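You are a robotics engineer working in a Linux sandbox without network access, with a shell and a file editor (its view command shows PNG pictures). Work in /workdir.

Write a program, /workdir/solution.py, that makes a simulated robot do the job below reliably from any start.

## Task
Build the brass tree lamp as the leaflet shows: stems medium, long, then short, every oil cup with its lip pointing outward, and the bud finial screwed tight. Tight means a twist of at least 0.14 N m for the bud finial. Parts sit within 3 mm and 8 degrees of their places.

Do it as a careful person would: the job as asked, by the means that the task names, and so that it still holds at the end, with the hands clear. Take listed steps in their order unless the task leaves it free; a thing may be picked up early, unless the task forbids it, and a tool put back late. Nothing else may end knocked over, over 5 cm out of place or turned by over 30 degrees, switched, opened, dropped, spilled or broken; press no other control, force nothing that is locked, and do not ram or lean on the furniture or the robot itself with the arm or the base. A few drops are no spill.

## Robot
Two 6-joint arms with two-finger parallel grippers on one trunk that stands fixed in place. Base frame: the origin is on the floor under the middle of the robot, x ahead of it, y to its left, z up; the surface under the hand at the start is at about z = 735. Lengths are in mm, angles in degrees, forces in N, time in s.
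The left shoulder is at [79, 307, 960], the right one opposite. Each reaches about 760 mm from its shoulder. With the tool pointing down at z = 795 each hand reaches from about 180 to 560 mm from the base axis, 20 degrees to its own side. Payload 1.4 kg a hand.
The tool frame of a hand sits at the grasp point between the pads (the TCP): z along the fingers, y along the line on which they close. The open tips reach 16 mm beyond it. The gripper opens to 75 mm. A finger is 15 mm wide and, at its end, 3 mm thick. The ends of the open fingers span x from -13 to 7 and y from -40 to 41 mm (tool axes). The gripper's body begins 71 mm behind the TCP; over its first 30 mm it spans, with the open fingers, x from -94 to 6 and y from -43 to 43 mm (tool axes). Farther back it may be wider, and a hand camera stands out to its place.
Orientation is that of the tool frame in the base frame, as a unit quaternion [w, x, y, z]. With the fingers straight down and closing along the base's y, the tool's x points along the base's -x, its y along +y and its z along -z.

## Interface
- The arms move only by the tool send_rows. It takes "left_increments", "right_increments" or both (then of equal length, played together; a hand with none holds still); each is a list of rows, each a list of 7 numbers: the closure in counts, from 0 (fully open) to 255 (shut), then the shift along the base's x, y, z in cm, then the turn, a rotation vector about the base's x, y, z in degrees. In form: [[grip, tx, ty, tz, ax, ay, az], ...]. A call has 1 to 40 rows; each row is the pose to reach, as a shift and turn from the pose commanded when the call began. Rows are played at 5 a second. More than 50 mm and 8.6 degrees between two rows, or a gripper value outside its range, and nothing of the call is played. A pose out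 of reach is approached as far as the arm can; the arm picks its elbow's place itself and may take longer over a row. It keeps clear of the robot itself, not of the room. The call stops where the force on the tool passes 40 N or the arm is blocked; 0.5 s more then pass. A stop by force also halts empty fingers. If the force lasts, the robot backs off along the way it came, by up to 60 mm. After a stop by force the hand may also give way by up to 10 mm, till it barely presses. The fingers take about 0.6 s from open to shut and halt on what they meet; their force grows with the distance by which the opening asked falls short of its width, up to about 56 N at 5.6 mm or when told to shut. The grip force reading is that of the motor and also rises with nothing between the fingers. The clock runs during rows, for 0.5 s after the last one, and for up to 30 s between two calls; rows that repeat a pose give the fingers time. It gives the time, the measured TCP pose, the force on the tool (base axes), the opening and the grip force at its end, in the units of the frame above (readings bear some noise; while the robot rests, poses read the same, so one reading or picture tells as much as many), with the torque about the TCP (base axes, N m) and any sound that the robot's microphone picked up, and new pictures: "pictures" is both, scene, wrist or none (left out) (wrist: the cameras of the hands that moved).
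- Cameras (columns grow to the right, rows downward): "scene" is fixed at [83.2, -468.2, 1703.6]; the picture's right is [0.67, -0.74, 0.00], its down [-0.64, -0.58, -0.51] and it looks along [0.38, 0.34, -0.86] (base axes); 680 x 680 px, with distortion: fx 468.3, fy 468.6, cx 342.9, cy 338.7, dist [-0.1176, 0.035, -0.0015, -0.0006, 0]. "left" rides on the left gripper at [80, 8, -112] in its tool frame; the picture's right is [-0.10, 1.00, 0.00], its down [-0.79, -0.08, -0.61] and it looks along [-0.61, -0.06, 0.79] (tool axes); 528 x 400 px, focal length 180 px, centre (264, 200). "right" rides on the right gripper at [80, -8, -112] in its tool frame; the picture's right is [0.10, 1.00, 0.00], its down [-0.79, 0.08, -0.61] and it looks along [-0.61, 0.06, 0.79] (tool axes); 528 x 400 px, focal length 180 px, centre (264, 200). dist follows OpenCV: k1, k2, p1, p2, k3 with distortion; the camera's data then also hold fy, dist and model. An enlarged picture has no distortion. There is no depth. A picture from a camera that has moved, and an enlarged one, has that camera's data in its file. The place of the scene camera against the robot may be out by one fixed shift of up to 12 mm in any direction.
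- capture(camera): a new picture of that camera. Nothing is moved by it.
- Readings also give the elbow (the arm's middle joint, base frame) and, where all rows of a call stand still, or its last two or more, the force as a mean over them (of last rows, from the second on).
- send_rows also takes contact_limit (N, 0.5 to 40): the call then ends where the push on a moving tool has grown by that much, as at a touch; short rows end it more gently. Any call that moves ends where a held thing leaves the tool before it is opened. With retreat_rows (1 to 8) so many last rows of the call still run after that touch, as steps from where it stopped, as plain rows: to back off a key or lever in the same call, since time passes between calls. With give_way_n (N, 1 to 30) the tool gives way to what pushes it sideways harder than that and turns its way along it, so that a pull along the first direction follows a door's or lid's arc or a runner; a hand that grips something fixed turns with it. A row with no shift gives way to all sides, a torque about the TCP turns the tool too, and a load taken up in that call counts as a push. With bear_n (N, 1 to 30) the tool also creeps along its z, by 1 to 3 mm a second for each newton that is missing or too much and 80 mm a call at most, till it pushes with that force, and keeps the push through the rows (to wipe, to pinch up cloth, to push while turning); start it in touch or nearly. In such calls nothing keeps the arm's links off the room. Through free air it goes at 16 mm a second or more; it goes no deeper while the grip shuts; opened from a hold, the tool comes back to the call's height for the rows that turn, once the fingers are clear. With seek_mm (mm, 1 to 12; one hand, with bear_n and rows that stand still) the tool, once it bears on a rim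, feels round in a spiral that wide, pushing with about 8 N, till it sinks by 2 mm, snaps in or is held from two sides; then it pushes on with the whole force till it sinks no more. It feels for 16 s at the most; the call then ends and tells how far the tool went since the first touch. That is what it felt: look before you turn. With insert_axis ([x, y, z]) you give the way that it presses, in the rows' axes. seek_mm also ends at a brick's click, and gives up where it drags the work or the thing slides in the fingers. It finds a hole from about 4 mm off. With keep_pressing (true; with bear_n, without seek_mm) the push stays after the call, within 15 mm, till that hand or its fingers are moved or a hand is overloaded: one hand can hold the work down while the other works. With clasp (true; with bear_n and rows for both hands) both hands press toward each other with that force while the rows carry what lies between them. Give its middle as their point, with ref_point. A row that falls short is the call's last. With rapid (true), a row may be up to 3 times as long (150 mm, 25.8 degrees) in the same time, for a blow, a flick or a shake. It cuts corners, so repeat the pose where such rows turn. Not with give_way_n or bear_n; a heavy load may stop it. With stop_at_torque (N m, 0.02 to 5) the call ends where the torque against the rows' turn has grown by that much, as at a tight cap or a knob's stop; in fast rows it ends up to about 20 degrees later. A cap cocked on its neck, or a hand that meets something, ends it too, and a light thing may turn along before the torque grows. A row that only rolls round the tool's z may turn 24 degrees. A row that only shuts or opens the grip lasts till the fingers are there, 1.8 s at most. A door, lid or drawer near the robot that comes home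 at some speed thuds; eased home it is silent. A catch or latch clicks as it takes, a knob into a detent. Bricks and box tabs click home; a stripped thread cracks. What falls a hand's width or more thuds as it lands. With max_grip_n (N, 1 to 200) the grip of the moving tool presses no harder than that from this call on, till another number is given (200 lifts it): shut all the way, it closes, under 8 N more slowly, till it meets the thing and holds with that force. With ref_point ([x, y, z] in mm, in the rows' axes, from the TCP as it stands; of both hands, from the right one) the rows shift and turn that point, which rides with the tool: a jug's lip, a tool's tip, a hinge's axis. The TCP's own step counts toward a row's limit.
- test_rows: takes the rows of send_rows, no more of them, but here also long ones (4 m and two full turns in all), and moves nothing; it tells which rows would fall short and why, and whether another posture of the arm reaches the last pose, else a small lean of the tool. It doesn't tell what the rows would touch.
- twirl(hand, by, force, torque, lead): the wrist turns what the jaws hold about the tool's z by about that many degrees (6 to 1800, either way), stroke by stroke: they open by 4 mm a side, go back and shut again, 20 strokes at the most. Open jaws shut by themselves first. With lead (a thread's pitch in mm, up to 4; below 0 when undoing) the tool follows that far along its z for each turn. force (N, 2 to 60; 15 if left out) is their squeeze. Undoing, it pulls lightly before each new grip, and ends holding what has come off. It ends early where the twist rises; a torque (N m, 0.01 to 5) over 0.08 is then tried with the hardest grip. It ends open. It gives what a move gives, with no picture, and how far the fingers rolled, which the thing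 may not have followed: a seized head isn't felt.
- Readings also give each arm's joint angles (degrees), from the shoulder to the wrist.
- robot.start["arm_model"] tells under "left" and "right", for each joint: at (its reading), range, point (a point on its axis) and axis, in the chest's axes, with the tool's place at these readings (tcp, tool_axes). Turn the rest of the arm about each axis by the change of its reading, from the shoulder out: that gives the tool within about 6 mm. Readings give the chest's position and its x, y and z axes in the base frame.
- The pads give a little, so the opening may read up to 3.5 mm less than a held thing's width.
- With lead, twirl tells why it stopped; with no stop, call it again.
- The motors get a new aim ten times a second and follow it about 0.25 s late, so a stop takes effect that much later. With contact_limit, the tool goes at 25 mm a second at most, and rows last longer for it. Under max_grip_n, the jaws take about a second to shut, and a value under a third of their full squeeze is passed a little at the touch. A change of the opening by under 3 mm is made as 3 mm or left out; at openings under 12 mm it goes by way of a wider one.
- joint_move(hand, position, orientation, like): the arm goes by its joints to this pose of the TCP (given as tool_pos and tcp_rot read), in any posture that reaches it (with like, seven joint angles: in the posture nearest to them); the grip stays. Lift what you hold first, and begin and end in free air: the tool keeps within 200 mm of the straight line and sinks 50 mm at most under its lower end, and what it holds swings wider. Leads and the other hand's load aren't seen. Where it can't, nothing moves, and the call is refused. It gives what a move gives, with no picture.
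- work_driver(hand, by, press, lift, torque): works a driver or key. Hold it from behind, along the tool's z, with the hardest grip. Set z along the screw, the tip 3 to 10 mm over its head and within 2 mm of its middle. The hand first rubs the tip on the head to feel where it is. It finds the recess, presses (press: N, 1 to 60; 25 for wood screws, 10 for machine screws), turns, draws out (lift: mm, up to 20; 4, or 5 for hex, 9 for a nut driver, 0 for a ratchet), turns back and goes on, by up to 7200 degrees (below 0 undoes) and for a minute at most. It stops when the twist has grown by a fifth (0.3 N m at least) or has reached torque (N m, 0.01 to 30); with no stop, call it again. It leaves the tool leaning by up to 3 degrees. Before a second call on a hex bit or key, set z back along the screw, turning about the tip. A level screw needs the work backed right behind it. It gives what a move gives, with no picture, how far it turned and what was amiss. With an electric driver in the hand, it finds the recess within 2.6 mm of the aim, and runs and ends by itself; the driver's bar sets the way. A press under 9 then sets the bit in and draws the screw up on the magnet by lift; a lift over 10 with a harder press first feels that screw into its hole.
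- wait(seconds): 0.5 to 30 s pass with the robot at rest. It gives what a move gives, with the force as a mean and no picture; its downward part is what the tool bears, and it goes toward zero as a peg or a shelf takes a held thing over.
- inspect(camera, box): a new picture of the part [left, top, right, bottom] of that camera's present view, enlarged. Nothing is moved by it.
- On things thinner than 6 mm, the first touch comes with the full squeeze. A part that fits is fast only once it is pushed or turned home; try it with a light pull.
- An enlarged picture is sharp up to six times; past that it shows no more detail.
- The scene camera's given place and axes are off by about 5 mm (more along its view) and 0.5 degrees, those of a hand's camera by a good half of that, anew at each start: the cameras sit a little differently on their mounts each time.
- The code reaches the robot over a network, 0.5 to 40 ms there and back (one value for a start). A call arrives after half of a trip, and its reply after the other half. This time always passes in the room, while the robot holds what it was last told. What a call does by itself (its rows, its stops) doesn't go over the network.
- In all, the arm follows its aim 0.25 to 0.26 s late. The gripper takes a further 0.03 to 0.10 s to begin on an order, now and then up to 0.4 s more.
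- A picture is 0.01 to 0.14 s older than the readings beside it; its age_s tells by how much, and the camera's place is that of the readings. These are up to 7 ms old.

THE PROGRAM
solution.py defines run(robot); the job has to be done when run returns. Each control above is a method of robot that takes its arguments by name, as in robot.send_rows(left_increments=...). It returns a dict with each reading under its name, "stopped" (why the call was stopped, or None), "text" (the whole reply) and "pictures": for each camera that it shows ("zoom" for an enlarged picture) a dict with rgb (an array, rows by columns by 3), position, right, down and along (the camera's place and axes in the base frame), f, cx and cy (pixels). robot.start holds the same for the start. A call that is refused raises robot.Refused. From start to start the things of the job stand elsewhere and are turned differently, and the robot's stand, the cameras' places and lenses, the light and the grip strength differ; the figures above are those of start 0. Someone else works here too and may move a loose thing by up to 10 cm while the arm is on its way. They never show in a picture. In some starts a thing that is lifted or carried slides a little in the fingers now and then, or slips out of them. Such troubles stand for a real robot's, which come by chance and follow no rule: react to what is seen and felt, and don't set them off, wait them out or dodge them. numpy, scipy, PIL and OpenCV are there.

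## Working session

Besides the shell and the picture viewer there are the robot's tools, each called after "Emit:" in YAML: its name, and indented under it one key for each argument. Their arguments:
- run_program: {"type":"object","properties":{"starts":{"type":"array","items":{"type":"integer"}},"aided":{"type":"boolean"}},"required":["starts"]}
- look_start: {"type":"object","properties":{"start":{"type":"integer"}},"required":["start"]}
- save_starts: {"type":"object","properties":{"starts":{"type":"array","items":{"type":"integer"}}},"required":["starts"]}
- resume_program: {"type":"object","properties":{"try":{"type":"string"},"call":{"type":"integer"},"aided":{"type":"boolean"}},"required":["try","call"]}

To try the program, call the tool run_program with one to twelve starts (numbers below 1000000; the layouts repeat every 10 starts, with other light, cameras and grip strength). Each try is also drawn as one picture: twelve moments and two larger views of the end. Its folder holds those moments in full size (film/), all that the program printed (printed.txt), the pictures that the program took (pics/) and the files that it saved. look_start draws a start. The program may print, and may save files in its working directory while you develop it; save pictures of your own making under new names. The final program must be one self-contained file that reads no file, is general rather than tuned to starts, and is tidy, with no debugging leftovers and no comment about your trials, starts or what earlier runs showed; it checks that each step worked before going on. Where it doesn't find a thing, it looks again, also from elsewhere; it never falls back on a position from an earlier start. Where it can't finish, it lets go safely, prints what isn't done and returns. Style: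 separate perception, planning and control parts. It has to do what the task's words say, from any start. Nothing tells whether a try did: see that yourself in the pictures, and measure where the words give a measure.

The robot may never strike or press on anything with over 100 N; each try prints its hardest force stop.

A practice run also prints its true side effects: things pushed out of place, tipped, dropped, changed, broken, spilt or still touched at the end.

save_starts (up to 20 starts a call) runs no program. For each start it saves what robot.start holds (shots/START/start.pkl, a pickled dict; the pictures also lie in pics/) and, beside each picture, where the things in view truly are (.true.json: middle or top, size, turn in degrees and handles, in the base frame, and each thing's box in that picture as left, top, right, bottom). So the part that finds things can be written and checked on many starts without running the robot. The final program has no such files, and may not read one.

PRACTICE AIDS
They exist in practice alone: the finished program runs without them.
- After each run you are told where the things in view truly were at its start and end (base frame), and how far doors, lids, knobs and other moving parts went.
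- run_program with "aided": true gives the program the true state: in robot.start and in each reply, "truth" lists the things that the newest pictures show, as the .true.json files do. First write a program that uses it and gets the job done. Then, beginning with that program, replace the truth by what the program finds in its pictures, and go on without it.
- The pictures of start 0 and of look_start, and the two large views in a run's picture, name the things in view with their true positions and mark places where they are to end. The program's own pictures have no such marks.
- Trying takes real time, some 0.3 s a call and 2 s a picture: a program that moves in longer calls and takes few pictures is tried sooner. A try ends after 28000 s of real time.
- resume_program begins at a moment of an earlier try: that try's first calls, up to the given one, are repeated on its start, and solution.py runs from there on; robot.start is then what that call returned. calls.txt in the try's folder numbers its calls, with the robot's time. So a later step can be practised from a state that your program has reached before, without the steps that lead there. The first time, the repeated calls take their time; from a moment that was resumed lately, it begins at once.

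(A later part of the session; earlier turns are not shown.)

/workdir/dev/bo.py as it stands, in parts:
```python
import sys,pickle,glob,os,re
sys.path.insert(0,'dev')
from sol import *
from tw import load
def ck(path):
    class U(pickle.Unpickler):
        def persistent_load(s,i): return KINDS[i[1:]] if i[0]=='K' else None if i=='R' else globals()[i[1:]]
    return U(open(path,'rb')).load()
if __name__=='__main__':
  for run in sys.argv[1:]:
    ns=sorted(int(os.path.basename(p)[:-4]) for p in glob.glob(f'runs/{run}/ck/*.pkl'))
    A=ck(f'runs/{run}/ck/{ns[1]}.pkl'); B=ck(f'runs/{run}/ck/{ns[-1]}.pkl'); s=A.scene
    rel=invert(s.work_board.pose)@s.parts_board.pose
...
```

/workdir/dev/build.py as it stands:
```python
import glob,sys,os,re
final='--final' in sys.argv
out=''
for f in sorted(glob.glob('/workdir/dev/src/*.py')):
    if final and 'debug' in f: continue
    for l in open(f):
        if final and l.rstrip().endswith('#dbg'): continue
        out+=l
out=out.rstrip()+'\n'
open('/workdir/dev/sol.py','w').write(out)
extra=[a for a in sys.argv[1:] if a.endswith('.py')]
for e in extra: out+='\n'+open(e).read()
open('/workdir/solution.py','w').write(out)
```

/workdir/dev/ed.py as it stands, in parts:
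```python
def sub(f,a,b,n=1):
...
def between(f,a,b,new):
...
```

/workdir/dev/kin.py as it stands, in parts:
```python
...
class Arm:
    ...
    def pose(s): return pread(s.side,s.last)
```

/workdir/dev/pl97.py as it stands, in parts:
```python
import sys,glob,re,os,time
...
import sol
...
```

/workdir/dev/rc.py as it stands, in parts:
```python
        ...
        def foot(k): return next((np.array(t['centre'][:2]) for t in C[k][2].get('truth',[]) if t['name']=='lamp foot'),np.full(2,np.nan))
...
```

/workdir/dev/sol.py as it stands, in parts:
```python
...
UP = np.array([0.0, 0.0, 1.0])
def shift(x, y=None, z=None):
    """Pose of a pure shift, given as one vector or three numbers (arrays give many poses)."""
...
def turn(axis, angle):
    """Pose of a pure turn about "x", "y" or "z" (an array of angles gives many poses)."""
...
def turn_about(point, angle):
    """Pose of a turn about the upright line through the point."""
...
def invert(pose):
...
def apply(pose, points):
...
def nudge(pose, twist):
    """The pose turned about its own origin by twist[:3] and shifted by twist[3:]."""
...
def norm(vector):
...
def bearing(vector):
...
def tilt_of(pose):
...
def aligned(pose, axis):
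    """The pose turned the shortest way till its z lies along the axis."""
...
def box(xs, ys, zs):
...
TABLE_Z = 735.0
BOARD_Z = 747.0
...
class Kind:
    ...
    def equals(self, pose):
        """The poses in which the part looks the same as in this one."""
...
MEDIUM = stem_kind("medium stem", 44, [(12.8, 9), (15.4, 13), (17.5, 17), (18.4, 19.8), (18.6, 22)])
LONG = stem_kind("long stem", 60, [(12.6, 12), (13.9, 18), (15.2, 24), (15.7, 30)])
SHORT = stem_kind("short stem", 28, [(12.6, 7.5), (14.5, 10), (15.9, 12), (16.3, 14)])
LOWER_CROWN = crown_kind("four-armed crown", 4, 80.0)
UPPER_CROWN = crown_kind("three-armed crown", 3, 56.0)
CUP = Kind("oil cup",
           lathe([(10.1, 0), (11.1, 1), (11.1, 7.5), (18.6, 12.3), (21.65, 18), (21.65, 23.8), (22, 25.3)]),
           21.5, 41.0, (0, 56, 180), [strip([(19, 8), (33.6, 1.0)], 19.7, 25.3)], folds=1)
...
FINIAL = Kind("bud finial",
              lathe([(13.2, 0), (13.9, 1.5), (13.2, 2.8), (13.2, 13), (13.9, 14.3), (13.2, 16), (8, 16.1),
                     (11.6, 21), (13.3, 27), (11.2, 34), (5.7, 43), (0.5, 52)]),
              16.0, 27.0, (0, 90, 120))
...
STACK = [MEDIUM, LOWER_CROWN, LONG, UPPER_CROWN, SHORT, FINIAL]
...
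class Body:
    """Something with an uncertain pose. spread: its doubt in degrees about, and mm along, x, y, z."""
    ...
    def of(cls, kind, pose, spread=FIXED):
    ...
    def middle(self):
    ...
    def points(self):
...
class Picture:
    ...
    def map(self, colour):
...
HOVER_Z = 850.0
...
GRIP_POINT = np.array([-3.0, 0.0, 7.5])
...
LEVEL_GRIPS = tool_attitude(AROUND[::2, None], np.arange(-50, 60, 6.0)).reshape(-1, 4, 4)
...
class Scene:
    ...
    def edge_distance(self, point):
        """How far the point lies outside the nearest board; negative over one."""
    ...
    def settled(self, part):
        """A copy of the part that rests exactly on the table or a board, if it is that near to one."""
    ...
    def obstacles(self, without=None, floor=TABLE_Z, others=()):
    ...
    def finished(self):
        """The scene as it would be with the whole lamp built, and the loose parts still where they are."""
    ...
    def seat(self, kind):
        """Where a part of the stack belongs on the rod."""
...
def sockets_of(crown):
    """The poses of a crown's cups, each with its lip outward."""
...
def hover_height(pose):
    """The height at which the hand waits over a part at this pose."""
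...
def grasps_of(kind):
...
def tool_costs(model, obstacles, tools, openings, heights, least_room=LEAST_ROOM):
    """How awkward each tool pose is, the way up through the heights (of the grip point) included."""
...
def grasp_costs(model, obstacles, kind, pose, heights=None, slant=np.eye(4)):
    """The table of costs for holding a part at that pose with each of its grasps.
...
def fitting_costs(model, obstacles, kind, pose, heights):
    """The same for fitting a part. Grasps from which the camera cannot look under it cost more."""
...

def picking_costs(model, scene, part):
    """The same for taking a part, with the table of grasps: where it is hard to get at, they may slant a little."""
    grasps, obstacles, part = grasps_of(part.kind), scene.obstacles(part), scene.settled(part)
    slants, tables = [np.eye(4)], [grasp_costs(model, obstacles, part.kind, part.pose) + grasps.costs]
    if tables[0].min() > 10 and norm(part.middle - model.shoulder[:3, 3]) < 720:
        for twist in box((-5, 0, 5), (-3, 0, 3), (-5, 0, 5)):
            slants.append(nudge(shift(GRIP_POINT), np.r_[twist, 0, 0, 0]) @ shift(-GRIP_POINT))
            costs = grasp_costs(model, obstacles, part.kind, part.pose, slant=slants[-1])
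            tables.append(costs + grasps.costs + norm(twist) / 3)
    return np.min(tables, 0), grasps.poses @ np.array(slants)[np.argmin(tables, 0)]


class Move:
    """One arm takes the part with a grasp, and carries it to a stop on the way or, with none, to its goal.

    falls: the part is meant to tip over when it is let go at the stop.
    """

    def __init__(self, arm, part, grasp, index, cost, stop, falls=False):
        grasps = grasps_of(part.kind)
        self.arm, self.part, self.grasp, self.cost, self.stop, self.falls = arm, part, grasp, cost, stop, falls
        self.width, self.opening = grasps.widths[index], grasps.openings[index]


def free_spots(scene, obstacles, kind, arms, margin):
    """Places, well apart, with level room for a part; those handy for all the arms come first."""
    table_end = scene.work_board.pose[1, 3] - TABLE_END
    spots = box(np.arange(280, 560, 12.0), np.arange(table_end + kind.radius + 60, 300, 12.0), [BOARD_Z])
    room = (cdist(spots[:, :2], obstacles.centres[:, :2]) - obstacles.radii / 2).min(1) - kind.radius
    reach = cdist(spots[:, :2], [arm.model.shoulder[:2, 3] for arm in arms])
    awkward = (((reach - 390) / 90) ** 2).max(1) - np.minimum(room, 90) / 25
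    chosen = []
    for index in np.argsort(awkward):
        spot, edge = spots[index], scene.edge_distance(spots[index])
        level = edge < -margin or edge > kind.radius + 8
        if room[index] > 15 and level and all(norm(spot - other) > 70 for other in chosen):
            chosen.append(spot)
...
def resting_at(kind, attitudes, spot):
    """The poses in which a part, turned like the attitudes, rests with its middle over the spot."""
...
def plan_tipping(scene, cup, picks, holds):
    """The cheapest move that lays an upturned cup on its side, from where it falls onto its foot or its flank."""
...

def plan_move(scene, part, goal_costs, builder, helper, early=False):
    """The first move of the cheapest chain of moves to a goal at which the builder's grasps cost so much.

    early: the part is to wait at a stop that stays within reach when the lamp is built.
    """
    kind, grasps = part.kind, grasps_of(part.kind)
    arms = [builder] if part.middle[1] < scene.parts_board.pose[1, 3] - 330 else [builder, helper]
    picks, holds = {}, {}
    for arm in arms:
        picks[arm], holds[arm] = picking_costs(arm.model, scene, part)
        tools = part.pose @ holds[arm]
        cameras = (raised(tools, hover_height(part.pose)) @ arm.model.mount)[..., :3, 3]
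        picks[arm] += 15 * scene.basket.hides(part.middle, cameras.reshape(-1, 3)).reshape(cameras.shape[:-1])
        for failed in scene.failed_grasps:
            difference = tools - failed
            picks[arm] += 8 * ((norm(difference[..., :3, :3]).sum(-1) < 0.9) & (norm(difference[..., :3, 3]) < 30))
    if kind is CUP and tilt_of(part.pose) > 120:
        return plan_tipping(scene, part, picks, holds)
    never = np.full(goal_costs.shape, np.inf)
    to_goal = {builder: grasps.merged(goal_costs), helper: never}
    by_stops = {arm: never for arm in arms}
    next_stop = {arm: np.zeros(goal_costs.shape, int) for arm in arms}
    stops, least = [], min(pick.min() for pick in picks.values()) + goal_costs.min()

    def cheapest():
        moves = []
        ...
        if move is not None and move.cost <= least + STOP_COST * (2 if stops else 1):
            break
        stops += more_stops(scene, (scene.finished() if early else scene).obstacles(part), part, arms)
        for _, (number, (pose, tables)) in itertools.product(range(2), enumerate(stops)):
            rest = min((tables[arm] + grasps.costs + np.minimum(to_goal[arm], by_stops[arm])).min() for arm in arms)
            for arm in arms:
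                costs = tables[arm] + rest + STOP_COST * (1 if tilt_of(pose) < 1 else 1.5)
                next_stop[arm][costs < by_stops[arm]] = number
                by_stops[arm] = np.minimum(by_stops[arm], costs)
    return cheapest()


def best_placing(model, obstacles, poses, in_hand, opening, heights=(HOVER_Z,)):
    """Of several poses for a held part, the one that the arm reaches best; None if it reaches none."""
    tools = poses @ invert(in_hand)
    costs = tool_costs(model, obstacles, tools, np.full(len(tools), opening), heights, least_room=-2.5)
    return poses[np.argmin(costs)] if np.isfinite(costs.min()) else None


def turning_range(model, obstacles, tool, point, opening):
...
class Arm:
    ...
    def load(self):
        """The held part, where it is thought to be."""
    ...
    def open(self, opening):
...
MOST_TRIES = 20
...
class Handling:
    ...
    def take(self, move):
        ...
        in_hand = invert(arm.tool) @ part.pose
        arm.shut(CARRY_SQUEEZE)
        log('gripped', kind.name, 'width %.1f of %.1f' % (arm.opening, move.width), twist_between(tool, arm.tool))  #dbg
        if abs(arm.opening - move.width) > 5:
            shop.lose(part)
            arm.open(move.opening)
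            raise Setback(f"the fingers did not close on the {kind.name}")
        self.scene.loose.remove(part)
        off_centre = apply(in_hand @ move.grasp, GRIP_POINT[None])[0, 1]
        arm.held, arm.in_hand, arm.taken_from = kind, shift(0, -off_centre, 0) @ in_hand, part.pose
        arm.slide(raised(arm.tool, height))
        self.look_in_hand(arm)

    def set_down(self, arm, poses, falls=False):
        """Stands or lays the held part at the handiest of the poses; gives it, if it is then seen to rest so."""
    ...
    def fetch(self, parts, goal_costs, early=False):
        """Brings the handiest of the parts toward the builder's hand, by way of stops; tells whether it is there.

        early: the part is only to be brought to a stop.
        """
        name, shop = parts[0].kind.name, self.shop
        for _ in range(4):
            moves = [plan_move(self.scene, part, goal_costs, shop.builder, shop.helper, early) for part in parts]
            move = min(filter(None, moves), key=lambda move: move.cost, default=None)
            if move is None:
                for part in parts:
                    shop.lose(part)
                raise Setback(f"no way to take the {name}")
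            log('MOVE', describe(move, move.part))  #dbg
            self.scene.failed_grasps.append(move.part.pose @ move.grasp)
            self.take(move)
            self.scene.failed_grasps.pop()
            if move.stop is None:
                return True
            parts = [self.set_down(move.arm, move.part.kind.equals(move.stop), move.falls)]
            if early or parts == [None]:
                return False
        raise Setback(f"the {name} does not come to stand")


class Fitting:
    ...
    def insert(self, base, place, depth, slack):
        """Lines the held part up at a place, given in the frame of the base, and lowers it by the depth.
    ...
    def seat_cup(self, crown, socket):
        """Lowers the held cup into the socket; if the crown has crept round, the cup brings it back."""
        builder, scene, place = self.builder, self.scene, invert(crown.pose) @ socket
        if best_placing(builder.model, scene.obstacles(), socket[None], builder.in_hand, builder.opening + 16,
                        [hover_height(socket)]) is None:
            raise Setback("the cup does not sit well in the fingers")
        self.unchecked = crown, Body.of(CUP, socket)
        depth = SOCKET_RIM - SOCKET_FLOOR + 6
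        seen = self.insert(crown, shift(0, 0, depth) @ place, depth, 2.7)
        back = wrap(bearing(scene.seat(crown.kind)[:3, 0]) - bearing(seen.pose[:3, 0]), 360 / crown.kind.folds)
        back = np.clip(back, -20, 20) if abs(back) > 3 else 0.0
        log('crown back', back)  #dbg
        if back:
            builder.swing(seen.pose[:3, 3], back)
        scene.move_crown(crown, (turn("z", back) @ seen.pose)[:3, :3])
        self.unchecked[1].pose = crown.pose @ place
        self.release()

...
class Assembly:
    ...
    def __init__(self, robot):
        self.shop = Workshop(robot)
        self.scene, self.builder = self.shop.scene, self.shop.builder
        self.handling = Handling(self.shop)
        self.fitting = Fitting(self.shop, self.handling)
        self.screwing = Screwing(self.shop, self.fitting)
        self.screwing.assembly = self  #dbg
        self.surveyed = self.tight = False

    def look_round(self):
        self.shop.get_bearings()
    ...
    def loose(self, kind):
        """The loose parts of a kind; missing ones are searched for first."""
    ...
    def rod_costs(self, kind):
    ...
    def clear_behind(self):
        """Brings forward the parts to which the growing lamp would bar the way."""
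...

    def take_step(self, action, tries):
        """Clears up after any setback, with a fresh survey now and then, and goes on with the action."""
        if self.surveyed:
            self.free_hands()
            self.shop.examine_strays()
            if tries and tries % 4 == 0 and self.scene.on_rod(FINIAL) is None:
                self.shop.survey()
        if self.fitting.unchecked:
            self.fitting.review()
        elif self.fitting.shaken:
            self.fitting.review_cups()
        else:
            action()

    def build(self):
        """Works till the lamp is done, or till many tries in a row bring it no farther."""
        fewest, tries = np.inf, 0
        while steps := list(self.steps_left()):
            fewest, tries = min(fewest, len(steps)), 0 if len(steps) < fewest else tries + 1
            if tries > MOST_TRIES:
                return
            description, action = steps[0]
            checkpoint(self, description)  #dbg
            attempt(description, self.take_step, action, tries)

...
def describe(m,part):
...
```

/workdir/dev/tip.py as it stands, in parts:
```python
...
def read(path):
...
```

```bash
cd /workdir && python3 - <<'E'
import json
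for s in range(10):
    T={}
    for ss in (s,s+10):
        for t in json.load(open(f'shots/{ss}/pics/000_scene.true.json'))['things']: T[(t['name'],tuple(t.get('centre',[0])))]=t
    fy=[t for t in T.values() if t['name']=='lamp foot'][0]['centre'][1]
    print(s,fy,' '.join('%s(%d,%d,%d t%d)'%(t['name'].replace('brass oil ','')[:3],t['centre'][0],t['centre'][1]-fy,t['centre'][2],t['tilt']) for t in T.values() if any(k in t['name'] for k in('stem','crown','cup','finial'))))
E
cat dev/ed.py; sed -n '/^def plan_tipping/,/^def best_placing/p' dev/src/d_planning.py | grep -n dbg; grep -n "dbg" dev/src/g_build.py | sed -n 1,60p | cut -c1-170 | head -30
```

```text
0 -260.0 med(669,-116,757 t0) fou(520,400,759 t0) cup(391,604,760 t0) cup(487,626,760 t0) cup(561,620,760 t0) cup(390,472,760 t0) lon(637,-255,750 t90) thr(428,-216,759 t0) cup(360,563,751 t55) cup(486,535,760 t0) cup(563,532,760 t0) sho(551,-213,761 t0) bud(672,-34,748 t90)
1 -160.0 med(626,-100,757 t0) fou(499,402,759 t0) cup(396,622,760 t0) cup(467,628,760 t0) cup(541,623,760 t0) cup(378,367,760 t0) lon(516,-155,777 t0) thr(405,-218,759 t0) cup(381,475,760 t0) cup(378,541,760 t0) cup(542,534,760 t0) sho(558,-301,751 t90) bud(588,17,760 t90)
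2 -310.0 med(627,2,757 t0) fou(520,400,759 t0) cup(356,649,747 t56) cup(445,614,760 t0) cup(561,620,760 t0) cup(390,356,760 t0) lon(493,-182,777 t0) thr(369,-226,759 t0) cup(414,529,760 t0) cup(486,535,760 t0) cup(563,532,760 t0) sho(641,-242,751 t90) bud(668,90,748 t90)
3 -310.0 med(622,-6,757 t0) fou(520,400,759 t0) cup(370,625,760 t0) cup(455,618,760 t0) cup(561,620,760 t0) cup(389,371,760 t0) lon(592,-173,777 t0) thr(461,-221,759 t0) cup(349,513,747 t56) cup(469,519,760 t0) cup(563,532,760 t0) sho(573,-230,761 t0) bud(573,90,773 t0)
4 -260.0 med(637,-120,757 t0) fou(452,322,759 t0) cup(352,632,747 t56) cup(487,626,760 t0) cup(561,620,760 t0) cup(380,456,760 t0) lon(560,-207,777 t0) thr(407,-188,759 t0) cup(343,535,747 t43) cup(486,535,760 t0) cup(563,532,760 t0) sho(547,-288,751 t90) bud(625,-38,748 t90)
5 -210.0 med(624,-43,757 t0) fou(520,400,759 t0) cup(416,620,760 t0) cup(487,626,760 t0) cup(561,620,760 t0) cup(385,364,760 t0) lon(343,-132,750 t90) thr(482,-228,759 t0) cup(352,529,747 t56) cup(459,517,760 t0) cup(563,532,760 t0) sho(640,-247,751 t90) bud(586,56,760 t90)
6 -260.0 med(646,-62,757 t0) fou(520,400,759 t0) cup(406,599,760 t0) cup(487,626,760 t0) cup(561,620,760 t0) cup(393,372,760 t0) lon(573,-165,777 t0) thr(448,-239,759 t0) cup(400,484,760 t0) cup(486,535,760 t0) cup(563,532,760 t0) sho(573,-230,761 t0) bud(669,50,748 t90)
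7 -260.0 med(642,10,753 t75) fou(520,400,759 t0) cup(416,620,760 t0) cup(487,626,760 t0) cup(561,620,760 t0) cup(398,344,760 t0) lon(573,-165,777 t0) thr(442,-191,759 t0) cup(349,533,747 t56) cup(486,535,760 t0) cup(563,519,760 t0) sho(342,-84,751 t90) bud(616,-98,752 t127)
8 -160.0 med(646,-73,753 t90) fou(516,401,759 t0) cup(401,616,760 t0) cup(472,625,760 t0) cup(546,623,760 t0) cup(380,352,760 t0) lon(482,-264,777 t0) thr(451,-163,759 t0) cup(380,490,760 t0) cup(475,534,760 t0) cup(552,535,760 t0) sho(573,-230,761 t0) bud(654,-15,748 t90)
9 -260.0 med(592,5,769 t0) fou(520,400,759 t0) cup(416,620,760 t0) cup(487,626,760 t0) cup(561,620,760 t0) cup(391,421,760 t0) lon(563,-138,777 t0) thr(413,-206,759 t0) cup(351,516,747 t56) cup(486,535,760 t0) cup(563,532,760 t0) sho(594,-254,761 t0) bud(655,-53,748 t90)
def sub(f,a,b,n=1):
    f='/workdir/dev/src/'+[x for x in __import__('os').listdir('/workdir/dev/src') if x.startswith(f)][0]
    s=open(f).read(); assert s.count(a)>=1,(f,a); assert n==0 or s.count(a)==1,('many',f,a); open(f,'w').write(s.replace(a,b))
def between(f,a,b,new):
    f='/workdir/dev/src/'+[x for x in __import__('os').listdir('/workdir/dev/src') if x.startswith(f)][0]
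    s=open(f).read(); i=s.index(a); j=s.index(b,i+1) if b else len(s); open(f,'w').write(s[:i]+new+s[j:])
15:        log('look', part.kind.name, '%.2f' % seen.match, twist_between(part.pose, seen.pose))  #dbg
27:        log('in hand', load.kind.name, '%.2f' % seen.match, twist_between(arm.in_hand, in_hand), 'width %.1f' % arm.opening)  #dbg
62:        log('gripped', kind.name, 'width %.1f of %.1f' % (arm.opening, move.width), twist_between(tool, arm.tool))  #dbg
93:        show_now(self.shop, arm, 'down')  #dbg
131:            log('MOVE', describe(move, move.part))  #dbg
183:            log('sight %.2f %.2f' % (load.match, seen.match), twist_between(builder.in_hand, invert(tool) @ load.pose))  #dbg
198:            log('line up', error, 'base', twist_between(base.pose, seen.pose))  #dbg
222:            log('inserted %.1f of %.1f' % (went, way))  #dbg
223:            show_now(self.shop, builder, 'entered')  #dbg
254:        show_now(self.shop, self.builder, 'seated')  #dbg
281:        log('crown back', back)  #dbg
298:            log('CHECK', part.kind.name, '%.2f %.2f' % (seen.match, under.match), twist_between(place, invert(under.pose) @ seen.pose), 'base', twist_between(base.pos
355:        log('first stroke', forward, _)  #dbg
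363:        log('finial seen %.2f %.2f' % (seen.match, under.match), (seen.pose - finial.pose)[:3, 3], 'gap %.1f' % (seen.pose[2, 3] - under.pose[2, 3] - SHORT.height))  
390:        checkpoint(self.assembly, 'stroke')  #dbg
408:        log('stroke', first, last, stopped and 'STOP', builder.lag, builder.reading('moment'), 'felt', (pivot_of(start, builder.tool, self.axis) - self.axis)[:2], 'le
434:            log('  twist', self.builder.lag, self.builder.reading('moment'), 'w %.1f' % self.builder.opening, '%.2f' % twists[-1])  #dbg
476:        self.screwing.assembly = self  #dbg
503:                log('behind', part.kind.name, now, later)  #dbg
580:            checkpoint(self, description)  #dbg
597:        log('SETBACK', setback, '' if isinstance(setback, Setback) else 'CRASH ' + traceback.format_exc())  #dbg
603:    robot = Spy(robot)  #dbg
605:    assembly = resumed(robot, assembly)  #dbg
```

```bash
cd /workdir && cat > dev/rl.py <<'E'
"""random layouts"""
import sys
sys.path.insert(0,'/workdir/dev')
from sol import *
def height_of(sc,pts):
    h=np.full(len(pts),TABLE_Z)
    for b in sc.boards:
        l=apply(invert(b.pose),pts); h[(np.abs(l[:,:2])<b.pieces[0].max(0)[:2]).all(1)]=BOARD_Z
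    return h
def drop(sc,kind,R,xy):
    P=shift(xy[0],xy[1],0)@shift(-apply(R,kind.middle[None])[0])@R
    pts=apply(P,np.vstack([kind.corners[::2],kind.points])); return shift(0,0,(height_of(sc,pts)-pts[:,2]).max())@P
def lying(sc,kind,az,xy):
    com=np.array([0,0,20.]) if kind is FINIAL else kind.middle
    best=None
    for t in np.arange(50,131,2.):
        P=drop(sc,kind,turn('z',az)@turn('y',t),xy); z=apply(P,com[None])[0,2]+abs(t-90)*0.002
        if best is None or z<best[0]: best=(z,P)
    return best[1]
def rest(sc,kind,xy,rng,lie=None):
    e=sc.edge_distance(np.r_[xy,747.]); az=rng.uniform(0,360)
    if kind.reach: return drop(sc,kind,turn('z',az),xy)
    if kind is CUP:
        if e<0 and not lie: return drop(sc,kind,turn('z',az),xy)
        roll=0 if rng.random()<.15 else rng.uniform(60,300)
        return drop(sc,kind,turn('z',az)@turn('y',56 if roll else 43)@turn('z',roll),xy)
    if lie is None: lie=rng.random()<(0.15 if e<0 else 1 if e<14 else 0.3 if kind is MEDIUM else 0.95)
    return lying(sc,kind,az,xy) if lie else drop(sc,kind,turn('z',az),xy)
NOM=[(LOWER_CROWN,520,400),(UPPER_CROWN,450,-205),(MEDIUM,600,-70),(LONG,573,-175),(SHORT,573,-230),(FINIAL,610,20),(CUP,416,620),(CUP,487,626),(CUP,561,620),(CUP,400,400),(CUP,400,530),(CUP,486,535),(CUP,563,532)]
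def scatter(sc,rng):
    fx,fy=sc.foot.pose[:2,3]; sc.loose=[]; pegs=np.vstack([sc.pegs+z*UP for z in(2,7,12)])
    for kind,x,y in NOM:
        for n in range(3000):
            s=(18 if kind is LOWER_CROWN and rng.random()<.6 else 30 if kind is CUP else 45 if kind.reach else 60)*(1+n/300)
            xy=np.array([x,fy+y])+rng.normal(size=2)*s
            if not kind.reach and kind is not CUP and rng.random()<.08: xy=np.array([rng.uniform(338,360),fy+rng.uniform(-200,100)])
            if not(338<xy[0]<(585 if y>200 else 675) and -305<xy[1]-fy<652): continue
            if kind.reach and sc.edge_distance(np.r_[xy,747.])>(-5 if kind is UPPER_CROWN else 5): continue
            b=Body.of(kind,rest(sc,kind,xy,rng))
            if cdist(b.points,pegs).min()<5: continue
            if all(norm(b.middle-o.middle)>b.kind.radius+o.kind.radius+15 or cdist(b.points[::3],o.points[::3]).min()>12 for o in sc.loose+[sc.foot]): break
        else: print('no place',kind.name)
        sc.loose.append(b)
E
cat > dev/pr.py <<'E'
import sys,glob,os,time,pickle
sys.path.insert(0,'/workdir/dev')
import sol
from rl import *
from bo import ck
RUNS=sorted(glob.glob('/workdir/runs/02[234]_start*'))
def setup(seed):
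    rng=np.random.default_rng(seed); run=RUNS[seed%len(RUNS)]
    ns=sorted(int(os.path.basename(p)[:-4]) for p in glob.glob(f'{run}/ck/*.pkl'))
    A=ck(f'{run}/ck/{ns[1]}.pkl'); sc=A.scene; sc.failed_grasps=[]; sc.strays=[]
    scatter(sc,rng); return A,sc,rng
def where(sc,p): return '%s(%.0f,%.0f t%.0f az%.0f)'%(p.kind.name[:10],p.middle[0],p.middle[1]-sc.foot.pose[1,3],tilt_of(p.pose),bearing(p.pose[:3,2]))
def trial(seed,verbose=False):
    A,sc,rng=setup(seed); shop=A.shop; fails=[]; nm=[0]; worst=[0]
    def fetch(parts,goal,early=False):
        for n in range(10):
            moves=[plan_move(sc,p,goal,shop.builder,shop.helper,early) for p in parts]
            m=min(filter(None,moves),key=lambda m:m.cost,default=None)
            if m is None:
                p=parts[0]; pk=min(picking_costs(a.model,sc,p)[0].min() for a in shop.arms)
                fails.append('%s n%d %s pick %.0f goal %.0f'%('early' if early else '',n,where(sc,p),pk,goal.min()))
                pickle.dump((seed,[(b.kind.name,b.pose) for b in sc.loose],[(b.kind.name,b.pose) for b in sc.fitted],sc.loose.index(p),goal,early),open(f'/tmp/fail_{seed}_{len(fails)}.pkl','wb'))
                return p
            nm[0]+=1; p=m.part; parts=[p]
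            if verbose: print('  ',describe(m,p),'FALLS' if m.falls else '')
            if m.stop is None: return p
            p.pose=m.stop
            if m.falls or (not p.kind.folds and 3<abs(tilt_of(p.pose)-90)<80):
                xy=p.middle[:2]+rng.normal(size=2)*8
                p.pose=rest(sc,CUP,xy,rng,rng.random()<.5) if p.kind is CUP else lying(sc,p.kind,bearing(p.pose[:3,2])+rng.normal()*15,xy)
            if early: return p
        fails.append('LOOP '+where(sc,p)); return p
    A.handling.fetch=fetch; A.loose=lambda k:[p for p in sc.loose if p.kind is k]
    for kind in STACK:
        if kind is LOWER_CROWN: A.clear_behind()
        p=fetch(A.loose(kind),A.rod_costs(kind)); sc.loose.remove(p); p.pose=sc.seat(kind); sc.fitted.append(p)
        for s in sorted(sockets_of(p),key=lambda s:-norm(s[:3,3]-shop.builder.model.shoulder[:3,3])):
            cups=A.loose(CUP); c=fetch(cups,fitting_costs(shop.builder.model,sc.obstacles(cups[0]),CUP,s,[hover_height(s)]))
            sc.loose.remove(c); c.pose=s; sc.fitted.append(c)
    return fails,nm[0],sc
if __name__=='__main__':
    for seed in range(int(sys.argv[1]),int(sys.argv[2])):
        t=time.time(); f,n,sc=trial(seed,len(sys.argv)>3); print(seed,'fy %.0f'%sc.foot.pose[1,3],n,'moves %.0fs'%(time.time()-t),f or '',flush=True)
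E
(timeout 560 python3 dev/pr.py 0 20 > /tmp/a.txt 2>&1 &) ; timeout 560 python3 dev/pr.py 20 40 > /tmp/b.txt 2>&1; cat /tmp/a.txt /tmp/b.txt
```

```text
0 fy -313 21 moves 17s 
1 fy -256 18 moves 18s [' n0 oil cup(585,626 t56 az76) pick inf goal 2', ' n0 oil cup(559,533 t56 az-99) pick inf goal 2']
2 fy -310 22 moves 20s 
3 fy -262 21 moves 13s 
4 fy -259 22 moves 13s 
5 fy -260 21 moves 13s 
6 fy -263 22 moves 14s 
7 fy -157 23 moves 18s 
20 fy -313 22 moves 14s 
21 fy -256 19 moves 19s [' n0 oil cup(562,619 t56 az-153) pick inf goal 2', ' n0 oil cup(575,507 t56 az-145) pick inf goal 2']
22 fy -310 22 moves 14s 
23 fy -262 24 moves 13s 
24 fy -259 23 moves 12s 
25 fy -260 23 moves 12s 
26 fy -263 21 moves 13s 
27 fy -157 21 moves 16s [' n0 oil cup(581,632 t56 az160) pick inf goal 2']
28 fy -310 20 moves 14s 
29 fy -312 21 moves 12s 
Traceback (most recent call last):
  File "/workdir/dev/pr.py", line 43, in <module>
    t=time.time(); f,n,sc=trial(seed,len(sys.argv)>3); print(seed,'fy %.0f'%sc.foot.pose[1,3],n,'moves %.0fs'%(time.time()-t),f or '',flush=True)
                          ~~~~~^^^^^^^^^^^^^^^^^^^^^^
  File "/workdir/dev/pr.py", line 14, in trial
    A,sc,rng=setup(seed); shop=A.shop; fails=[]; nm=[0]; worst=[0]
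             ~~~~~^^^^^^
  File "/workdir/dev/pr.py", line 11, in setup
    scatter(sc,rng); return A,sc,rng
    ~~~~~~~^^^^^^^^
  File "/workdir/dev/rl.py", line 31, in scatter
    fx,fy=sc.foot.pose[:2,3]; sc.loose=[]; pegs=np.vstack([sc.pegs+z*UP for z in(2,7,12)])
          ^^^^^^^^^^^^
AttributeError: 'NoneType' object has no attribute 'pose'
```

```bash
cd /workdir && python3 - <<'E'
import sys
sys.path.insert(0,'dev')
from pr import *
for run in RUNS:
    ns=sorted(int(os.path.basename(p)[:-4]) for p in glob.glob(f'{run}/ck/*.pkl'))
    A=next(A for A in (ck(f'{run}/ck/{n}.pkl') for n in ns) if A.surveyed); sc=A.scene
    print(run[-11:],ns[:3],sc.work_board.pose[:2,3],sc.parts_board.pose[:2,3],'%.1f'%bearing(sc.parts_board.pose[:3,0]))
E
grep -n SETBACK runs/023_start7[34]/log.txt | head -5
```

```text
022_start53 [0, 65, 143] [ 480.18 -383.11] [470.69 166.52] 0.8
022_start59 [0, 61, 91] [ 486.32 -325.08] [443.77 222.41] 4.2
022_start62 [0, 61, 126] [ 486.57 -380.59] [503.4  169.18] -1.9
022_start64 [0, 61, 113] [ 485.43 -331.43] [477.85 218.13] 0.3
022_start66 [0, 61, 136] [ 483.22 -329.97] [478.01 219.46] 0.7
022_start67 [0, 61, 64] [ 485.79 -330.05] [486.59 219.72] -0.1
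023_start70 [0, 61, 139] [ 484.75 -333.74] [491.91 215.57] -0.8
023_start71 [0, 61, 73] [ 483.16 -227.73] [464.73 324.38] 0.1
023_start72 [0, 61, 114] [ 486.44 -380.87] [504.89 168.19] -1.9
023_start73 [0, 61, 92] [ 480.35 -381.59] [470.24 167.83] 1.0
023_start74 [0, 19, 80] [ 480.67 -330.28] [467.65 219.17] 1.2
023_start75 [0, 61, 92] [ 480.37 -278.5 ] [464.81 271.  ] 1.6
023_start78 [0, 61, 114] [ 486.05 -225.19] [440.99 322.43] 6.8
023_start79 [0, 61, 92] [ 483.98 -324.49] [441.16 223.53] 4.8
024_start80 [0, 61, 114] [ 482.68 -332.4 ] [492.09 217.43] -1.0
024_start83 [0, 61, 98] [ 481.04 -382.89] [475.48 166.3 ] 0.2
024_start84 [0, 61, 114] [ 482.44 -330.67] [468.89 218.55] 0.8
024_start85 [0, 61, 115] [ 483.83 -278.78] [465.04 270.36] 1.9
024_start86 [0, 61, 113] [ 486.92 -331.88] [479.65 217.5 ] 0.7
024_start89 [0, 61, 95] [ 484.65 -327.  ] [438.84 220.43] 5.0
runs/023_start73/log.txt:219:[385 521s c120] SETBACK the three-armed crown is not under the hand 
runs/023_start74/log.txt:7:[19 29s c5] SETBACK the right camera does not see its board well 
runs/023_start74/log.txt:103:[193 279s c98] SETBACK the oil cup needs another grasp 
runs/023_start74/log.txt:121:[226 333s c106] SETBACK the oil cup slipped out of the fingers 
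runs/023_start74/log.txt:226:[425 592s c139] SETBACK the oil cup is not under the hand 
```

```bash
cd /workdir && python3 - <<'E'
s=open('dev/rl.py').read()
s=s.replace("            if kind.reach and sc.edge","            xy=apply(sc.work_board.pose,np.array([[xy[0]-488,xy[1]-fy+70,0]]))[0,:2]\n            if kind.reach and sc.edge")
open('dev/rl.py','w').write(s)
s=open('dev/pr.py').read()
s=s.replace("A=ck(f'{run}/ck/{ns[1]}.pkl');","A=next(A for A in (ck(f'{run}/ck/{n}.pkl') for n in ns) if A.surveyed);")
s=s.replace("(p.kind.name[:10],p.middle[0],p.middle[1]-sc.foot.pose[1,3],","(p.kind.name[:10],*(apply(invert(sc.work_board.pose),p.middle[None])[0,:2]+[488,-70]),")
open('dev/pr.py','w').write(s)
E
(timeout 575 python3 dev/pr.py 0 40 > /tmp/a.txt 2>&1 &) ; timeout 575 python3 dev/pr.py 40 80 > /tmp/b.txt 2>&1; cat /tmp/a.txt /tmp/b.txt | grep -c moves;  cat /tmp/a.txt /tmp/b.txt | grep -v "s $"
```

```text
74
27 fy -157 22 moves 19s [' n0 oil cup(581,632 t56 az160) pick inf goal 2']
64 fy -259 24 moves 17s ['early n0 short stem(649,-216 t82 az26) pick inf goal 2']
68 fy -310 19 moves 17s ['early n0 bud finial(612,42 t118 az61) pick 10 goal 2', ' n0 bud finial(612,42 t118 az61) pick inf goal 4']
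```

```bash
cd /workdir && cat > dev/pm.py <<'E'
import sys
sys.path.insert(0,'dev')
from pr import *
kind={'M':MEDIUM,'L':LONG,'S':SHORT,'F':FINIAL}[sys.argv[1]]
for seed in map(int,sys.argv[2:]):
    A,sc,rng=setup(seed); sc.loose=[]; print(kind.name,'foot',sc.foot.pose[:2,3])
    if kind is not MEDIUM: sc.fitted=[Body.of(MEDIUM,sc.seat(MEDIUM))]
    azs=np.arange(0,180 if kind.reversible else 360,22.5 if kind.reversible else 30)
    for x in (590,610,625,650,675,695):
        row=[]
        for y in (-290,-200,-100,-40,20,90):
            xy=apply(sc.work_board.pose,np.array([[x-488,y+70,0]]))[0,:2]; s=''
            for az in azs:
                b=Body.of(kind,lying(sc,kind,az,xy)); sc.loose=[b]
                if cdist(b.points,np.vstack([sc.pegs+z*UP for z in(2,7,12)])).min()<4: s+=' '; continue
                c=picking_costs(A.builder.model,sc,b)[0].min(); s+='X' if np.isinf(c) else '+' if c>12 else '.'
            row.append(s)
        print(x,' | '.join(row),flush=True)
E
(timeout 575 sh -c 'python3 dev/pm.py M 7 4; python3 dev/pm.py L 7 4' > /tmp/a.txt 2>&1 &) ; timeout 575 sh -c 'python3 dev/pm.py F 7 4; python3 dev/pm.py S 7 4' > /tmp/b.txt 2>&1; cat /tmp/a.txt /tmp/b.txt
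```

```text
medium stem foot [ 474.65 -157.22]
590 ........ | ........ |          | ........ | ........ |         
610 ........ | ........ | ........ | ........ | ........ | ...+.+..
625 ........ | ........ | ........ | ........ | ....+... | ....++..
650 ........ | ........ | ........ | ........ | ........ | .....+..
675 ........ | ........ | ........ | ........ | .....++. | ....+X..
695 .....+.. | .....+.. | .....+.. | ...+.+.. | .+++++X+ | ..+++X..
medium stem foot [ 473.14 -259.28]
590 ........ | ........ |          | ........ | ........ |         
610 ........ | ........ | ........ | ........ | ........ | ...+.+..
625 ........ | ........ | ........ | ........ | ....++.. | .....+..
650 ........ | ........ | ........ | ........ | ........ | ........
675 ........ | ........ | ........ | ........ | ........ | .....+..
695 ...+++.. | .....+.. | .....+.. | ...+.++. | .+++++++ | .....+..
long stem foot [ 474.65 -157.22]
590 ........ | .. ..... |          | ........ | ........ |         
610 ........ | ........ | ........ | .......+ | +....... | ..++.+..
625 ........ | ........ | ........ | ........ | +....+.. | .....+..
650 ........ | ........ | ........ | ........ | X....+.+ | ..+..+..
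675 ........ | ........ | ........ | ........ | ....++++ | .++++X+.
695 ...+.+.. | ...+.+.. | ...+.+.. | ...+.+++ | +X+++XX+ | X+++XX+.
long stem foot [ 473.14 -259.28]
590 ........ | .. ..... |          | ........ | ........ |         
610 ........ | ........ | ........ | .......+ | ........ | ..+..+..
625 ........ | ........ | ........ | .......+ | ....+... | ........
650 ........ | ........ | ........ | .......+ | ....+... | .....+..
675 ..+..... | ........ | ........ | ......+. | +++.++.. | .....+..
695 ..+X+++X | ...+.++. | ...+.+.. | ...+++++ | ++X++++X | ..++.+..
bud finial foot [ 474.65 -157.22]
590 ............ | ............ |   ..     ..  | ............ | ............ |   ..     .+ 
610 ............ | ............ | ............ | ...........+ | +.....+..... | .X+.+..++.+.
625 ............ | ............ | ............ | ............ | +...+++..... | .++.+.....+.
650 ............ | ............ | ............ | ............ | +..++.+..... | .+..+..+..+.
675 ............ | ............ | ............ | ............ | +..+++++.++X | .+X++.X++++.
695 ..+.++.++... | ....++.++... | ....++.++.+. | ...+++++++++ | +..+XXXX++XX | ++XXXXXXXXX.
bud finial foot [ 473.14 -259.28]
590 ............ | ............ |   ..     ..  | ............ | ............ |   ..     .. 
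610 ............ | ............ | ............ | ...+........ | +..+..+..+.. | .X..+.....+.
625 ............ | ............ | ............ | ...+.+...... | +.....+..+.. | ............
650 ............ | ............ | ............ | ...+.......+ | +..+..+..+.. | ............
675 ....++.+..+. | ............ | ..+......... | ...+.+.....+ | +..++++X++.. | ....+.....+.
695 .+X++X++X+++ | ..+.++.++... | ..+.++.++.+. | ...+X++X++++ | ++.++XXXX+++ | ..+.++.++.+.
short stem foot [ 474.65 -157.22]
590 ........ | ........ | .  .     | ........ | ........ | .  .    
610 ........ | ........ | ........ | ........ | +....... | ..++.+..
625 ........ | ........ | ........ | ........ | +....... | ..+..+..
650 ........ | ........ | ........ | ........ | +......+ | ..+.++..
675 ........ | ........ | ........ | ........ | ....+.++ | .++.+X+.
695 ........ | .....++. | ...+.+.. | ...+.++. | +X+++XX+ | X+++XX+.
short stem foot [ 473.14 -259.28]
590 ........ | ........ | .  .     | ........ | ........ | .  .    
610 ........ | ........ | ........ | ........ | +....... | ...+.+..
625 ........ | ........ | ........ | .......+ | ........ | ........
650 ........ | ........ | ........ | .......+ | ........ | .....+..
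675 ..+.+... | ........ | ........ | ......+. | .++.+... | .....+..
695 ..+XX+++ | .....++. | ...+.+.. | ...+.+++ | +++++++X | ..+..+..
```

```bash
cd /workdir && cat > dev/e65.py <<'E'
from ed import *
between('d_','def picking_costs','class Move:','''def picking_costs(model, scene, part):
    """The same for taking a part, with the table of grasps: where it is hard to get at, they may slant a little.

    A round part that lies where the hand cannot square up to it is turned by the closing fingers instead.
    """
    grasps, obstacles, part = grasps_of(part.kind), scene.obstacles(part), scene.settled(part)
    tables, holds = [], []

    def consider(cost, yaw=0.0, slant=np.eye(4)):
        pose = turn_about(part.middle, yaw) @ part.pose
        tables.append(grasp_costs(model, obstacles, part.kind, pose, slant=slant) + grasps.costs + cost)
        holds.append(invert(part.pose) @ pose @ grasps.poses @ slant)

    consider(0.0)
    if np.min(tables) > 10 and norm(part.middle - model.shoulder[:3, 3]) < 720:
        for twist in box((-5, 0, 5), (-3, 0, 3), (-5, 0, 5)):
            consider(norm(twist) / 3, slant=nudge(shift(GRIP_POINT), np.r_[twist, 0, 0, 0]) @ shift(-GRIP_POINT))
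        if np.min(tables) > 20 and tilt_of(part.pose) > 30 and not part.kind.folds:
            for yaw in (-24, -16, -10, 10, 16, 24):
                consider(abs(yaw) / 2, yaw)
    rows, columns = np.indices(grasps.costs.shape)
    return np.min(tables, 0), np.array(holds)[np.argmin(tables, 0), rows, columns]


def squared_up(kind, in_hand):
    """How a part sits in the hand once the fingers have shut: midway between them and, if round, square to them."""
    grip = shift(0, 0, kind.grip_height)
    pose, axis = in_hand @ grip, in_hand[:3, 2]
    if abs(axis[1]) > 0.7:
        return shift(0, -apply(in_hand, kind.middle[None])[0, 1], 0) @ in_hand
    if not kind.folds:
        pose = aligned(pose, axis * [1, 0, 1])
    return shift(0, -pose[1, 3], 0) @ pose @ invert(grip)


''')
between('d_','def plan_tipping','def plan_move','''def plan_dropping(scene, part, picks, holds):
    """The cheapest move that lets a part go just over a free spot, as nearly on its foot or its side as may be.

    So a cup that is upside down, or a part that leans on something, comes to lie in a way that can be worked with.
    """
    kind, obstacles, moves = part.kind, scene.finished().obstacles(part), []
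    for arm, costs in picks.items():
        spots = list(itertools.islice(free_spots(scene, obstacles, kind, [arm], 50), 2))
        bests = [(row, column) for column in range(costs.shape[1]) for row in np.argsort(costs[:, column])[:3]]
        for index, spot, fall in itertools.product(bests, spots, (2, 12)):
            grasp, opening = holds[arm][index], grasps_of(kind).openings[index]
            attitudes = LEVEL_GRIPS @ invert(grasp)
            if kind is CUP:
                attitudes = attitudes[(tilt_of(attitudes) < 104) & (attitudes[:, 2, 0] > -0.3)]
            if np.isfinite(costs[index]) and len(attitudes):
                poses = resting_at(kind, attitudes, spot + fall * UP)
                askew = tilt_of(poses) if kind.folds else np.abs(tilt_of(poses) - 90)
                total = tool_costs(arm.model, obstacles, poses @ grasp, np.full(len(poses), opening), [HOVER_Z])
                total += askew / 4 + costs[index] + fall / 2
                moves.append(Move(arm, part, grasp, index, total.min(), poses[np.argmin(total)], falls=True))
    return min((move for move in moves if np.isfinite(move.cost)), key=lambda move: move.cost, default=None)


''')
sub('d_','return plan_tipping(scene, part, picks, holds)','return plan_dropping(scene, part, picks, holds)')
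sub('d_','''                by_stops[arm] = np.minimum(by_stops[arm], costs)
    return cheapest()
''','''                by_stops[arm] = np.minimum(by_stops[arm], costs)
    return cheapest() or (plan_dropping(scene, part, picks, holds) if tilt_of(part.pose) > 5 else None)


def plan_clearing(scene, part, builder, helper):
    """A move that takes away the nearest neighbour of a part which the hands cannot get at."""
    near = [other for other in scene.loose if 0 < norm(other.middle - part.middle) < other.kind.radius + 130]
    moves = (plan_move(scene, other, np.zeros(grasps_of(other.kind).costs.shape), builder, helper, early=True)
             for other in sorted(near, key=lambda other: norm(other.middle - part.middle)))
    return next(filter(None, moves), None)
''')
sub('g_','''        off_centre = apply(in_hand @ move.grasp, GRIP_POINT[None])[0, 1]
        arm.held, arm.in_hand, arm.taken_from = kind, shift(0, -off_centre, 0) @ in_hand, part.pose
''','''        arm.held, arm.in_hand, arm.taken_from = kind, squared_up(kind, in_hand), part.pose
''')
sub('g_','''        for _ in range(4):
            moves = [plan_move(''','''        for _ in range(6):
            moves = [plan_move(''')
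sub('g_','''default=None)
            if move is None:
                for part in parts:''','''default=None)
            move = move or plan_clearing(self.scene, parts[0], shop.builder, shop.helper)
            if move is None:
                for part in parts:''')
sub('g_','''            parts = [self.set_down(move.arm, move.part.kind.equals(move.stop), move.falls)]
            if early or parts == [None]:
                return False
''','''            moved = self.set_down(move.arm, move.part.kind.equals(move.stop), move.falls)
            if moved is None or (early and move.part in parts):
                return False
            parts = [moved] if move.part in parts else parts
''')
sub('g_','''        self.surveyed = self.tight = False
''','''        self.surveyed = self.tight = False
        self.tries = 0
''')
sub('g_','''        if kind is LOWER_CROWN:
            self.clear_behind()''','''        if kind is LOWER_CROWN and self.tries < MOST_TRIES / 2:
            self.clear_behind()''')
sub('g_','def take_step(self, action, tries):','def take_step(self, action):')
sub('g_','if tries and tries % 4 == 0 and','if self.tries and self.tries % 4 == 0 and')
sub('g_','''        fewest, tries = np.inf, 0
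''','''        fewest = np.inf
''')
sub('g_','''            fewest, tries = min(fewest, len(steps)), 0 if len(steps) < fewest else tries + 1
            if tries > MOST_TRIES:''','''            fewest, self.tries = min(fewest, len(steps)), 0 if len(steps) < fewest else self.tries + 1
            if self.tries > MOST_TRIES:''')
sub('g_','self.take_step, action, tries)','self.take_step, action)')
sub('g_','if abs(back) > 3 else','if abs(back) > 2.2 else')
E
cd dev && python3 e65.py && cd .. && python3 dev/build.py && python3 dev/pl97.py 022_start67 2>&1 | sed 's/np.float64//g' | cut -c1-260; (timeout 400 sh -c 'python3 dev/pm.py F 4; python3 dev/pm.py L 7' > /tmp/a.txt 2>&1 &) ; timeout 400 sh -c 'python3 dev/pm.py F 7; python3 dev/pm.py S 7' > /tmp/b.txt 2>&1; sleep 10; cat /tmp/a.txt /tmp/b.txt
```

```text
022_start67 [ 616.06 -358.73  747.83] 128.6853159394949 -0.0016189170804884647
-8 -6 min 1.9 [(148.0), (156.0), (164.0), (172.0)] bud finial(616,-359 t123) r c7 a=148 wp=25 az=-7 -> (333,-74 t102) | True
-8 0 min 1.6 [(148.0), (156.0), (164.0), (172.0), (180.0)] bud finial(616,-359 t129) r c9 a=156 wp=27 az=-7 -> (333,-74 t110) | True
-8 6 min 1.4 [(156.0), (164.0), (172.0), (180.0), (188.0)] bud finial(616,-359 t135) r c10 a=156 wp=21 az=-7 -> (333,-74 t110) | True
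0 -6 min 3.0 [(148.0), (156.0), (164.0), (172.0)] bud finial(616,-359 t123) r c8 a=148 wp=25 az=1 -> (333,-74 t102) | True
0 0 min 3.0 [(148.0), (156.0), (164.0), (172.0), (180.0)] bud finial(616,-359 t129) r c10 a=156 wp=28 az=7 -> (333,-74 t110) | True
0 6 min 2.9 [(156.0), (164.0), (172.0), (180.0), (188.0)] bud finial(616,-359 t135) r c10 a=156 wp=22 az=8 -> (333,-74 t110) | True
8 -6 min 4.5 [(141.0), (148.0), (156.0), (164.0)] bud finial(616,-359 t123) r c27 a=141 wp=20 az=14 -> (285,-596 t90) | True
8 0 min 4.2 [(148.0), (156.0), (164.0), (172.0), (180.0)] bud finial(616,-359 t129) r c11 a=148 wp=21 az=15 -> (333,-74 t102) | True
8 6 min 3.8 [(156.0), (164.0), (172.0), (180.0), (188.0)] bud finial(616,-359 t135) r c11 a=156 wp=21 az=9 -> (333,-74 t110) | True
bud finial foot [ 473.14 -259.28]
590 ............ | ............ |   ..     ..  | ............ | ............ |   ..     .. 
610 ............ | ............ | ............ | ...+........ | +..+..+..+.. | .+..+.....+.
625 ............ | ............ | ............ | ...+.+...... | +.....+..+.. | ............
650 ............ | ............ | ............ | ...+.......+ | +..+..+..+.. | ............
675 ....++.+..+. | ............ | ..+......... | ...+.+.....+ | +..++++X++.. | ....+.....+.
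695 .++++X++++++ | ..+.++.++... | ..+.++.++.+. | ...+X+++++++ | ++.+++XX++++ | ..+.++.++.+.
long stem foot [ 474.65 -157.22]
590 ........ | .. ..... |          | ........ | ........ |         
610 ........ | ........ | ........ | .......+ | +....... | ..++.+..
625 ........ | ........ | ........ | ........ | +....+.. | .....+..
650 ........ | ........ | ........ | ........ | +....+.+ | ..+..+..
675 ........ | ........ | ........ | ........ | ....++++ | .++++++.
695 ...+.+.. | ...+.+.. | ...+.+.. | ...+.+++ | +++++X++ | ++++X++.
bud finial foot [ 474.65 -157.22]
590 ............ | ............ |   ..     ..  | ............ | ............ |   ..     .+ 
610 ............ | ............ | ............ | ...........+ | +.....+..... | .++.+..++.+.
625 ............ | ............ | ............ | ............ | +...+++..... | .++.+.....+.
650 ............ | ............ | ............ | ............ | +..++.+..... | .+..+..+..+.
675 ............ | ............ | ............ | ............ | +..+++++.+++ | .++++.+++++.
695 ..+.++.++... | ....++.++... | ....++.++.+. | ...+++++++++ | +..+XXXX++X+ | ++XX++XXXX+.
short stem foot [ 474.65 -157.22]
590 ........ | ........ | .  .     | ........ | ........ | .  .    
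610 ........ | ........ | ........ | ........ | +....... | ..++.+..
625 ........ | ........ | ........ | ........ | +....... | ..+..+..
650 ........ | ........ | ........ | ........ | +......+ | ..+.++..
675 ........ | ........ | ........ | ........ | ....+.++ | .++.+++.
695 ........ | .....++. | ...+.+.. | ...+.++. | ++++++++ | ++++X++.
```

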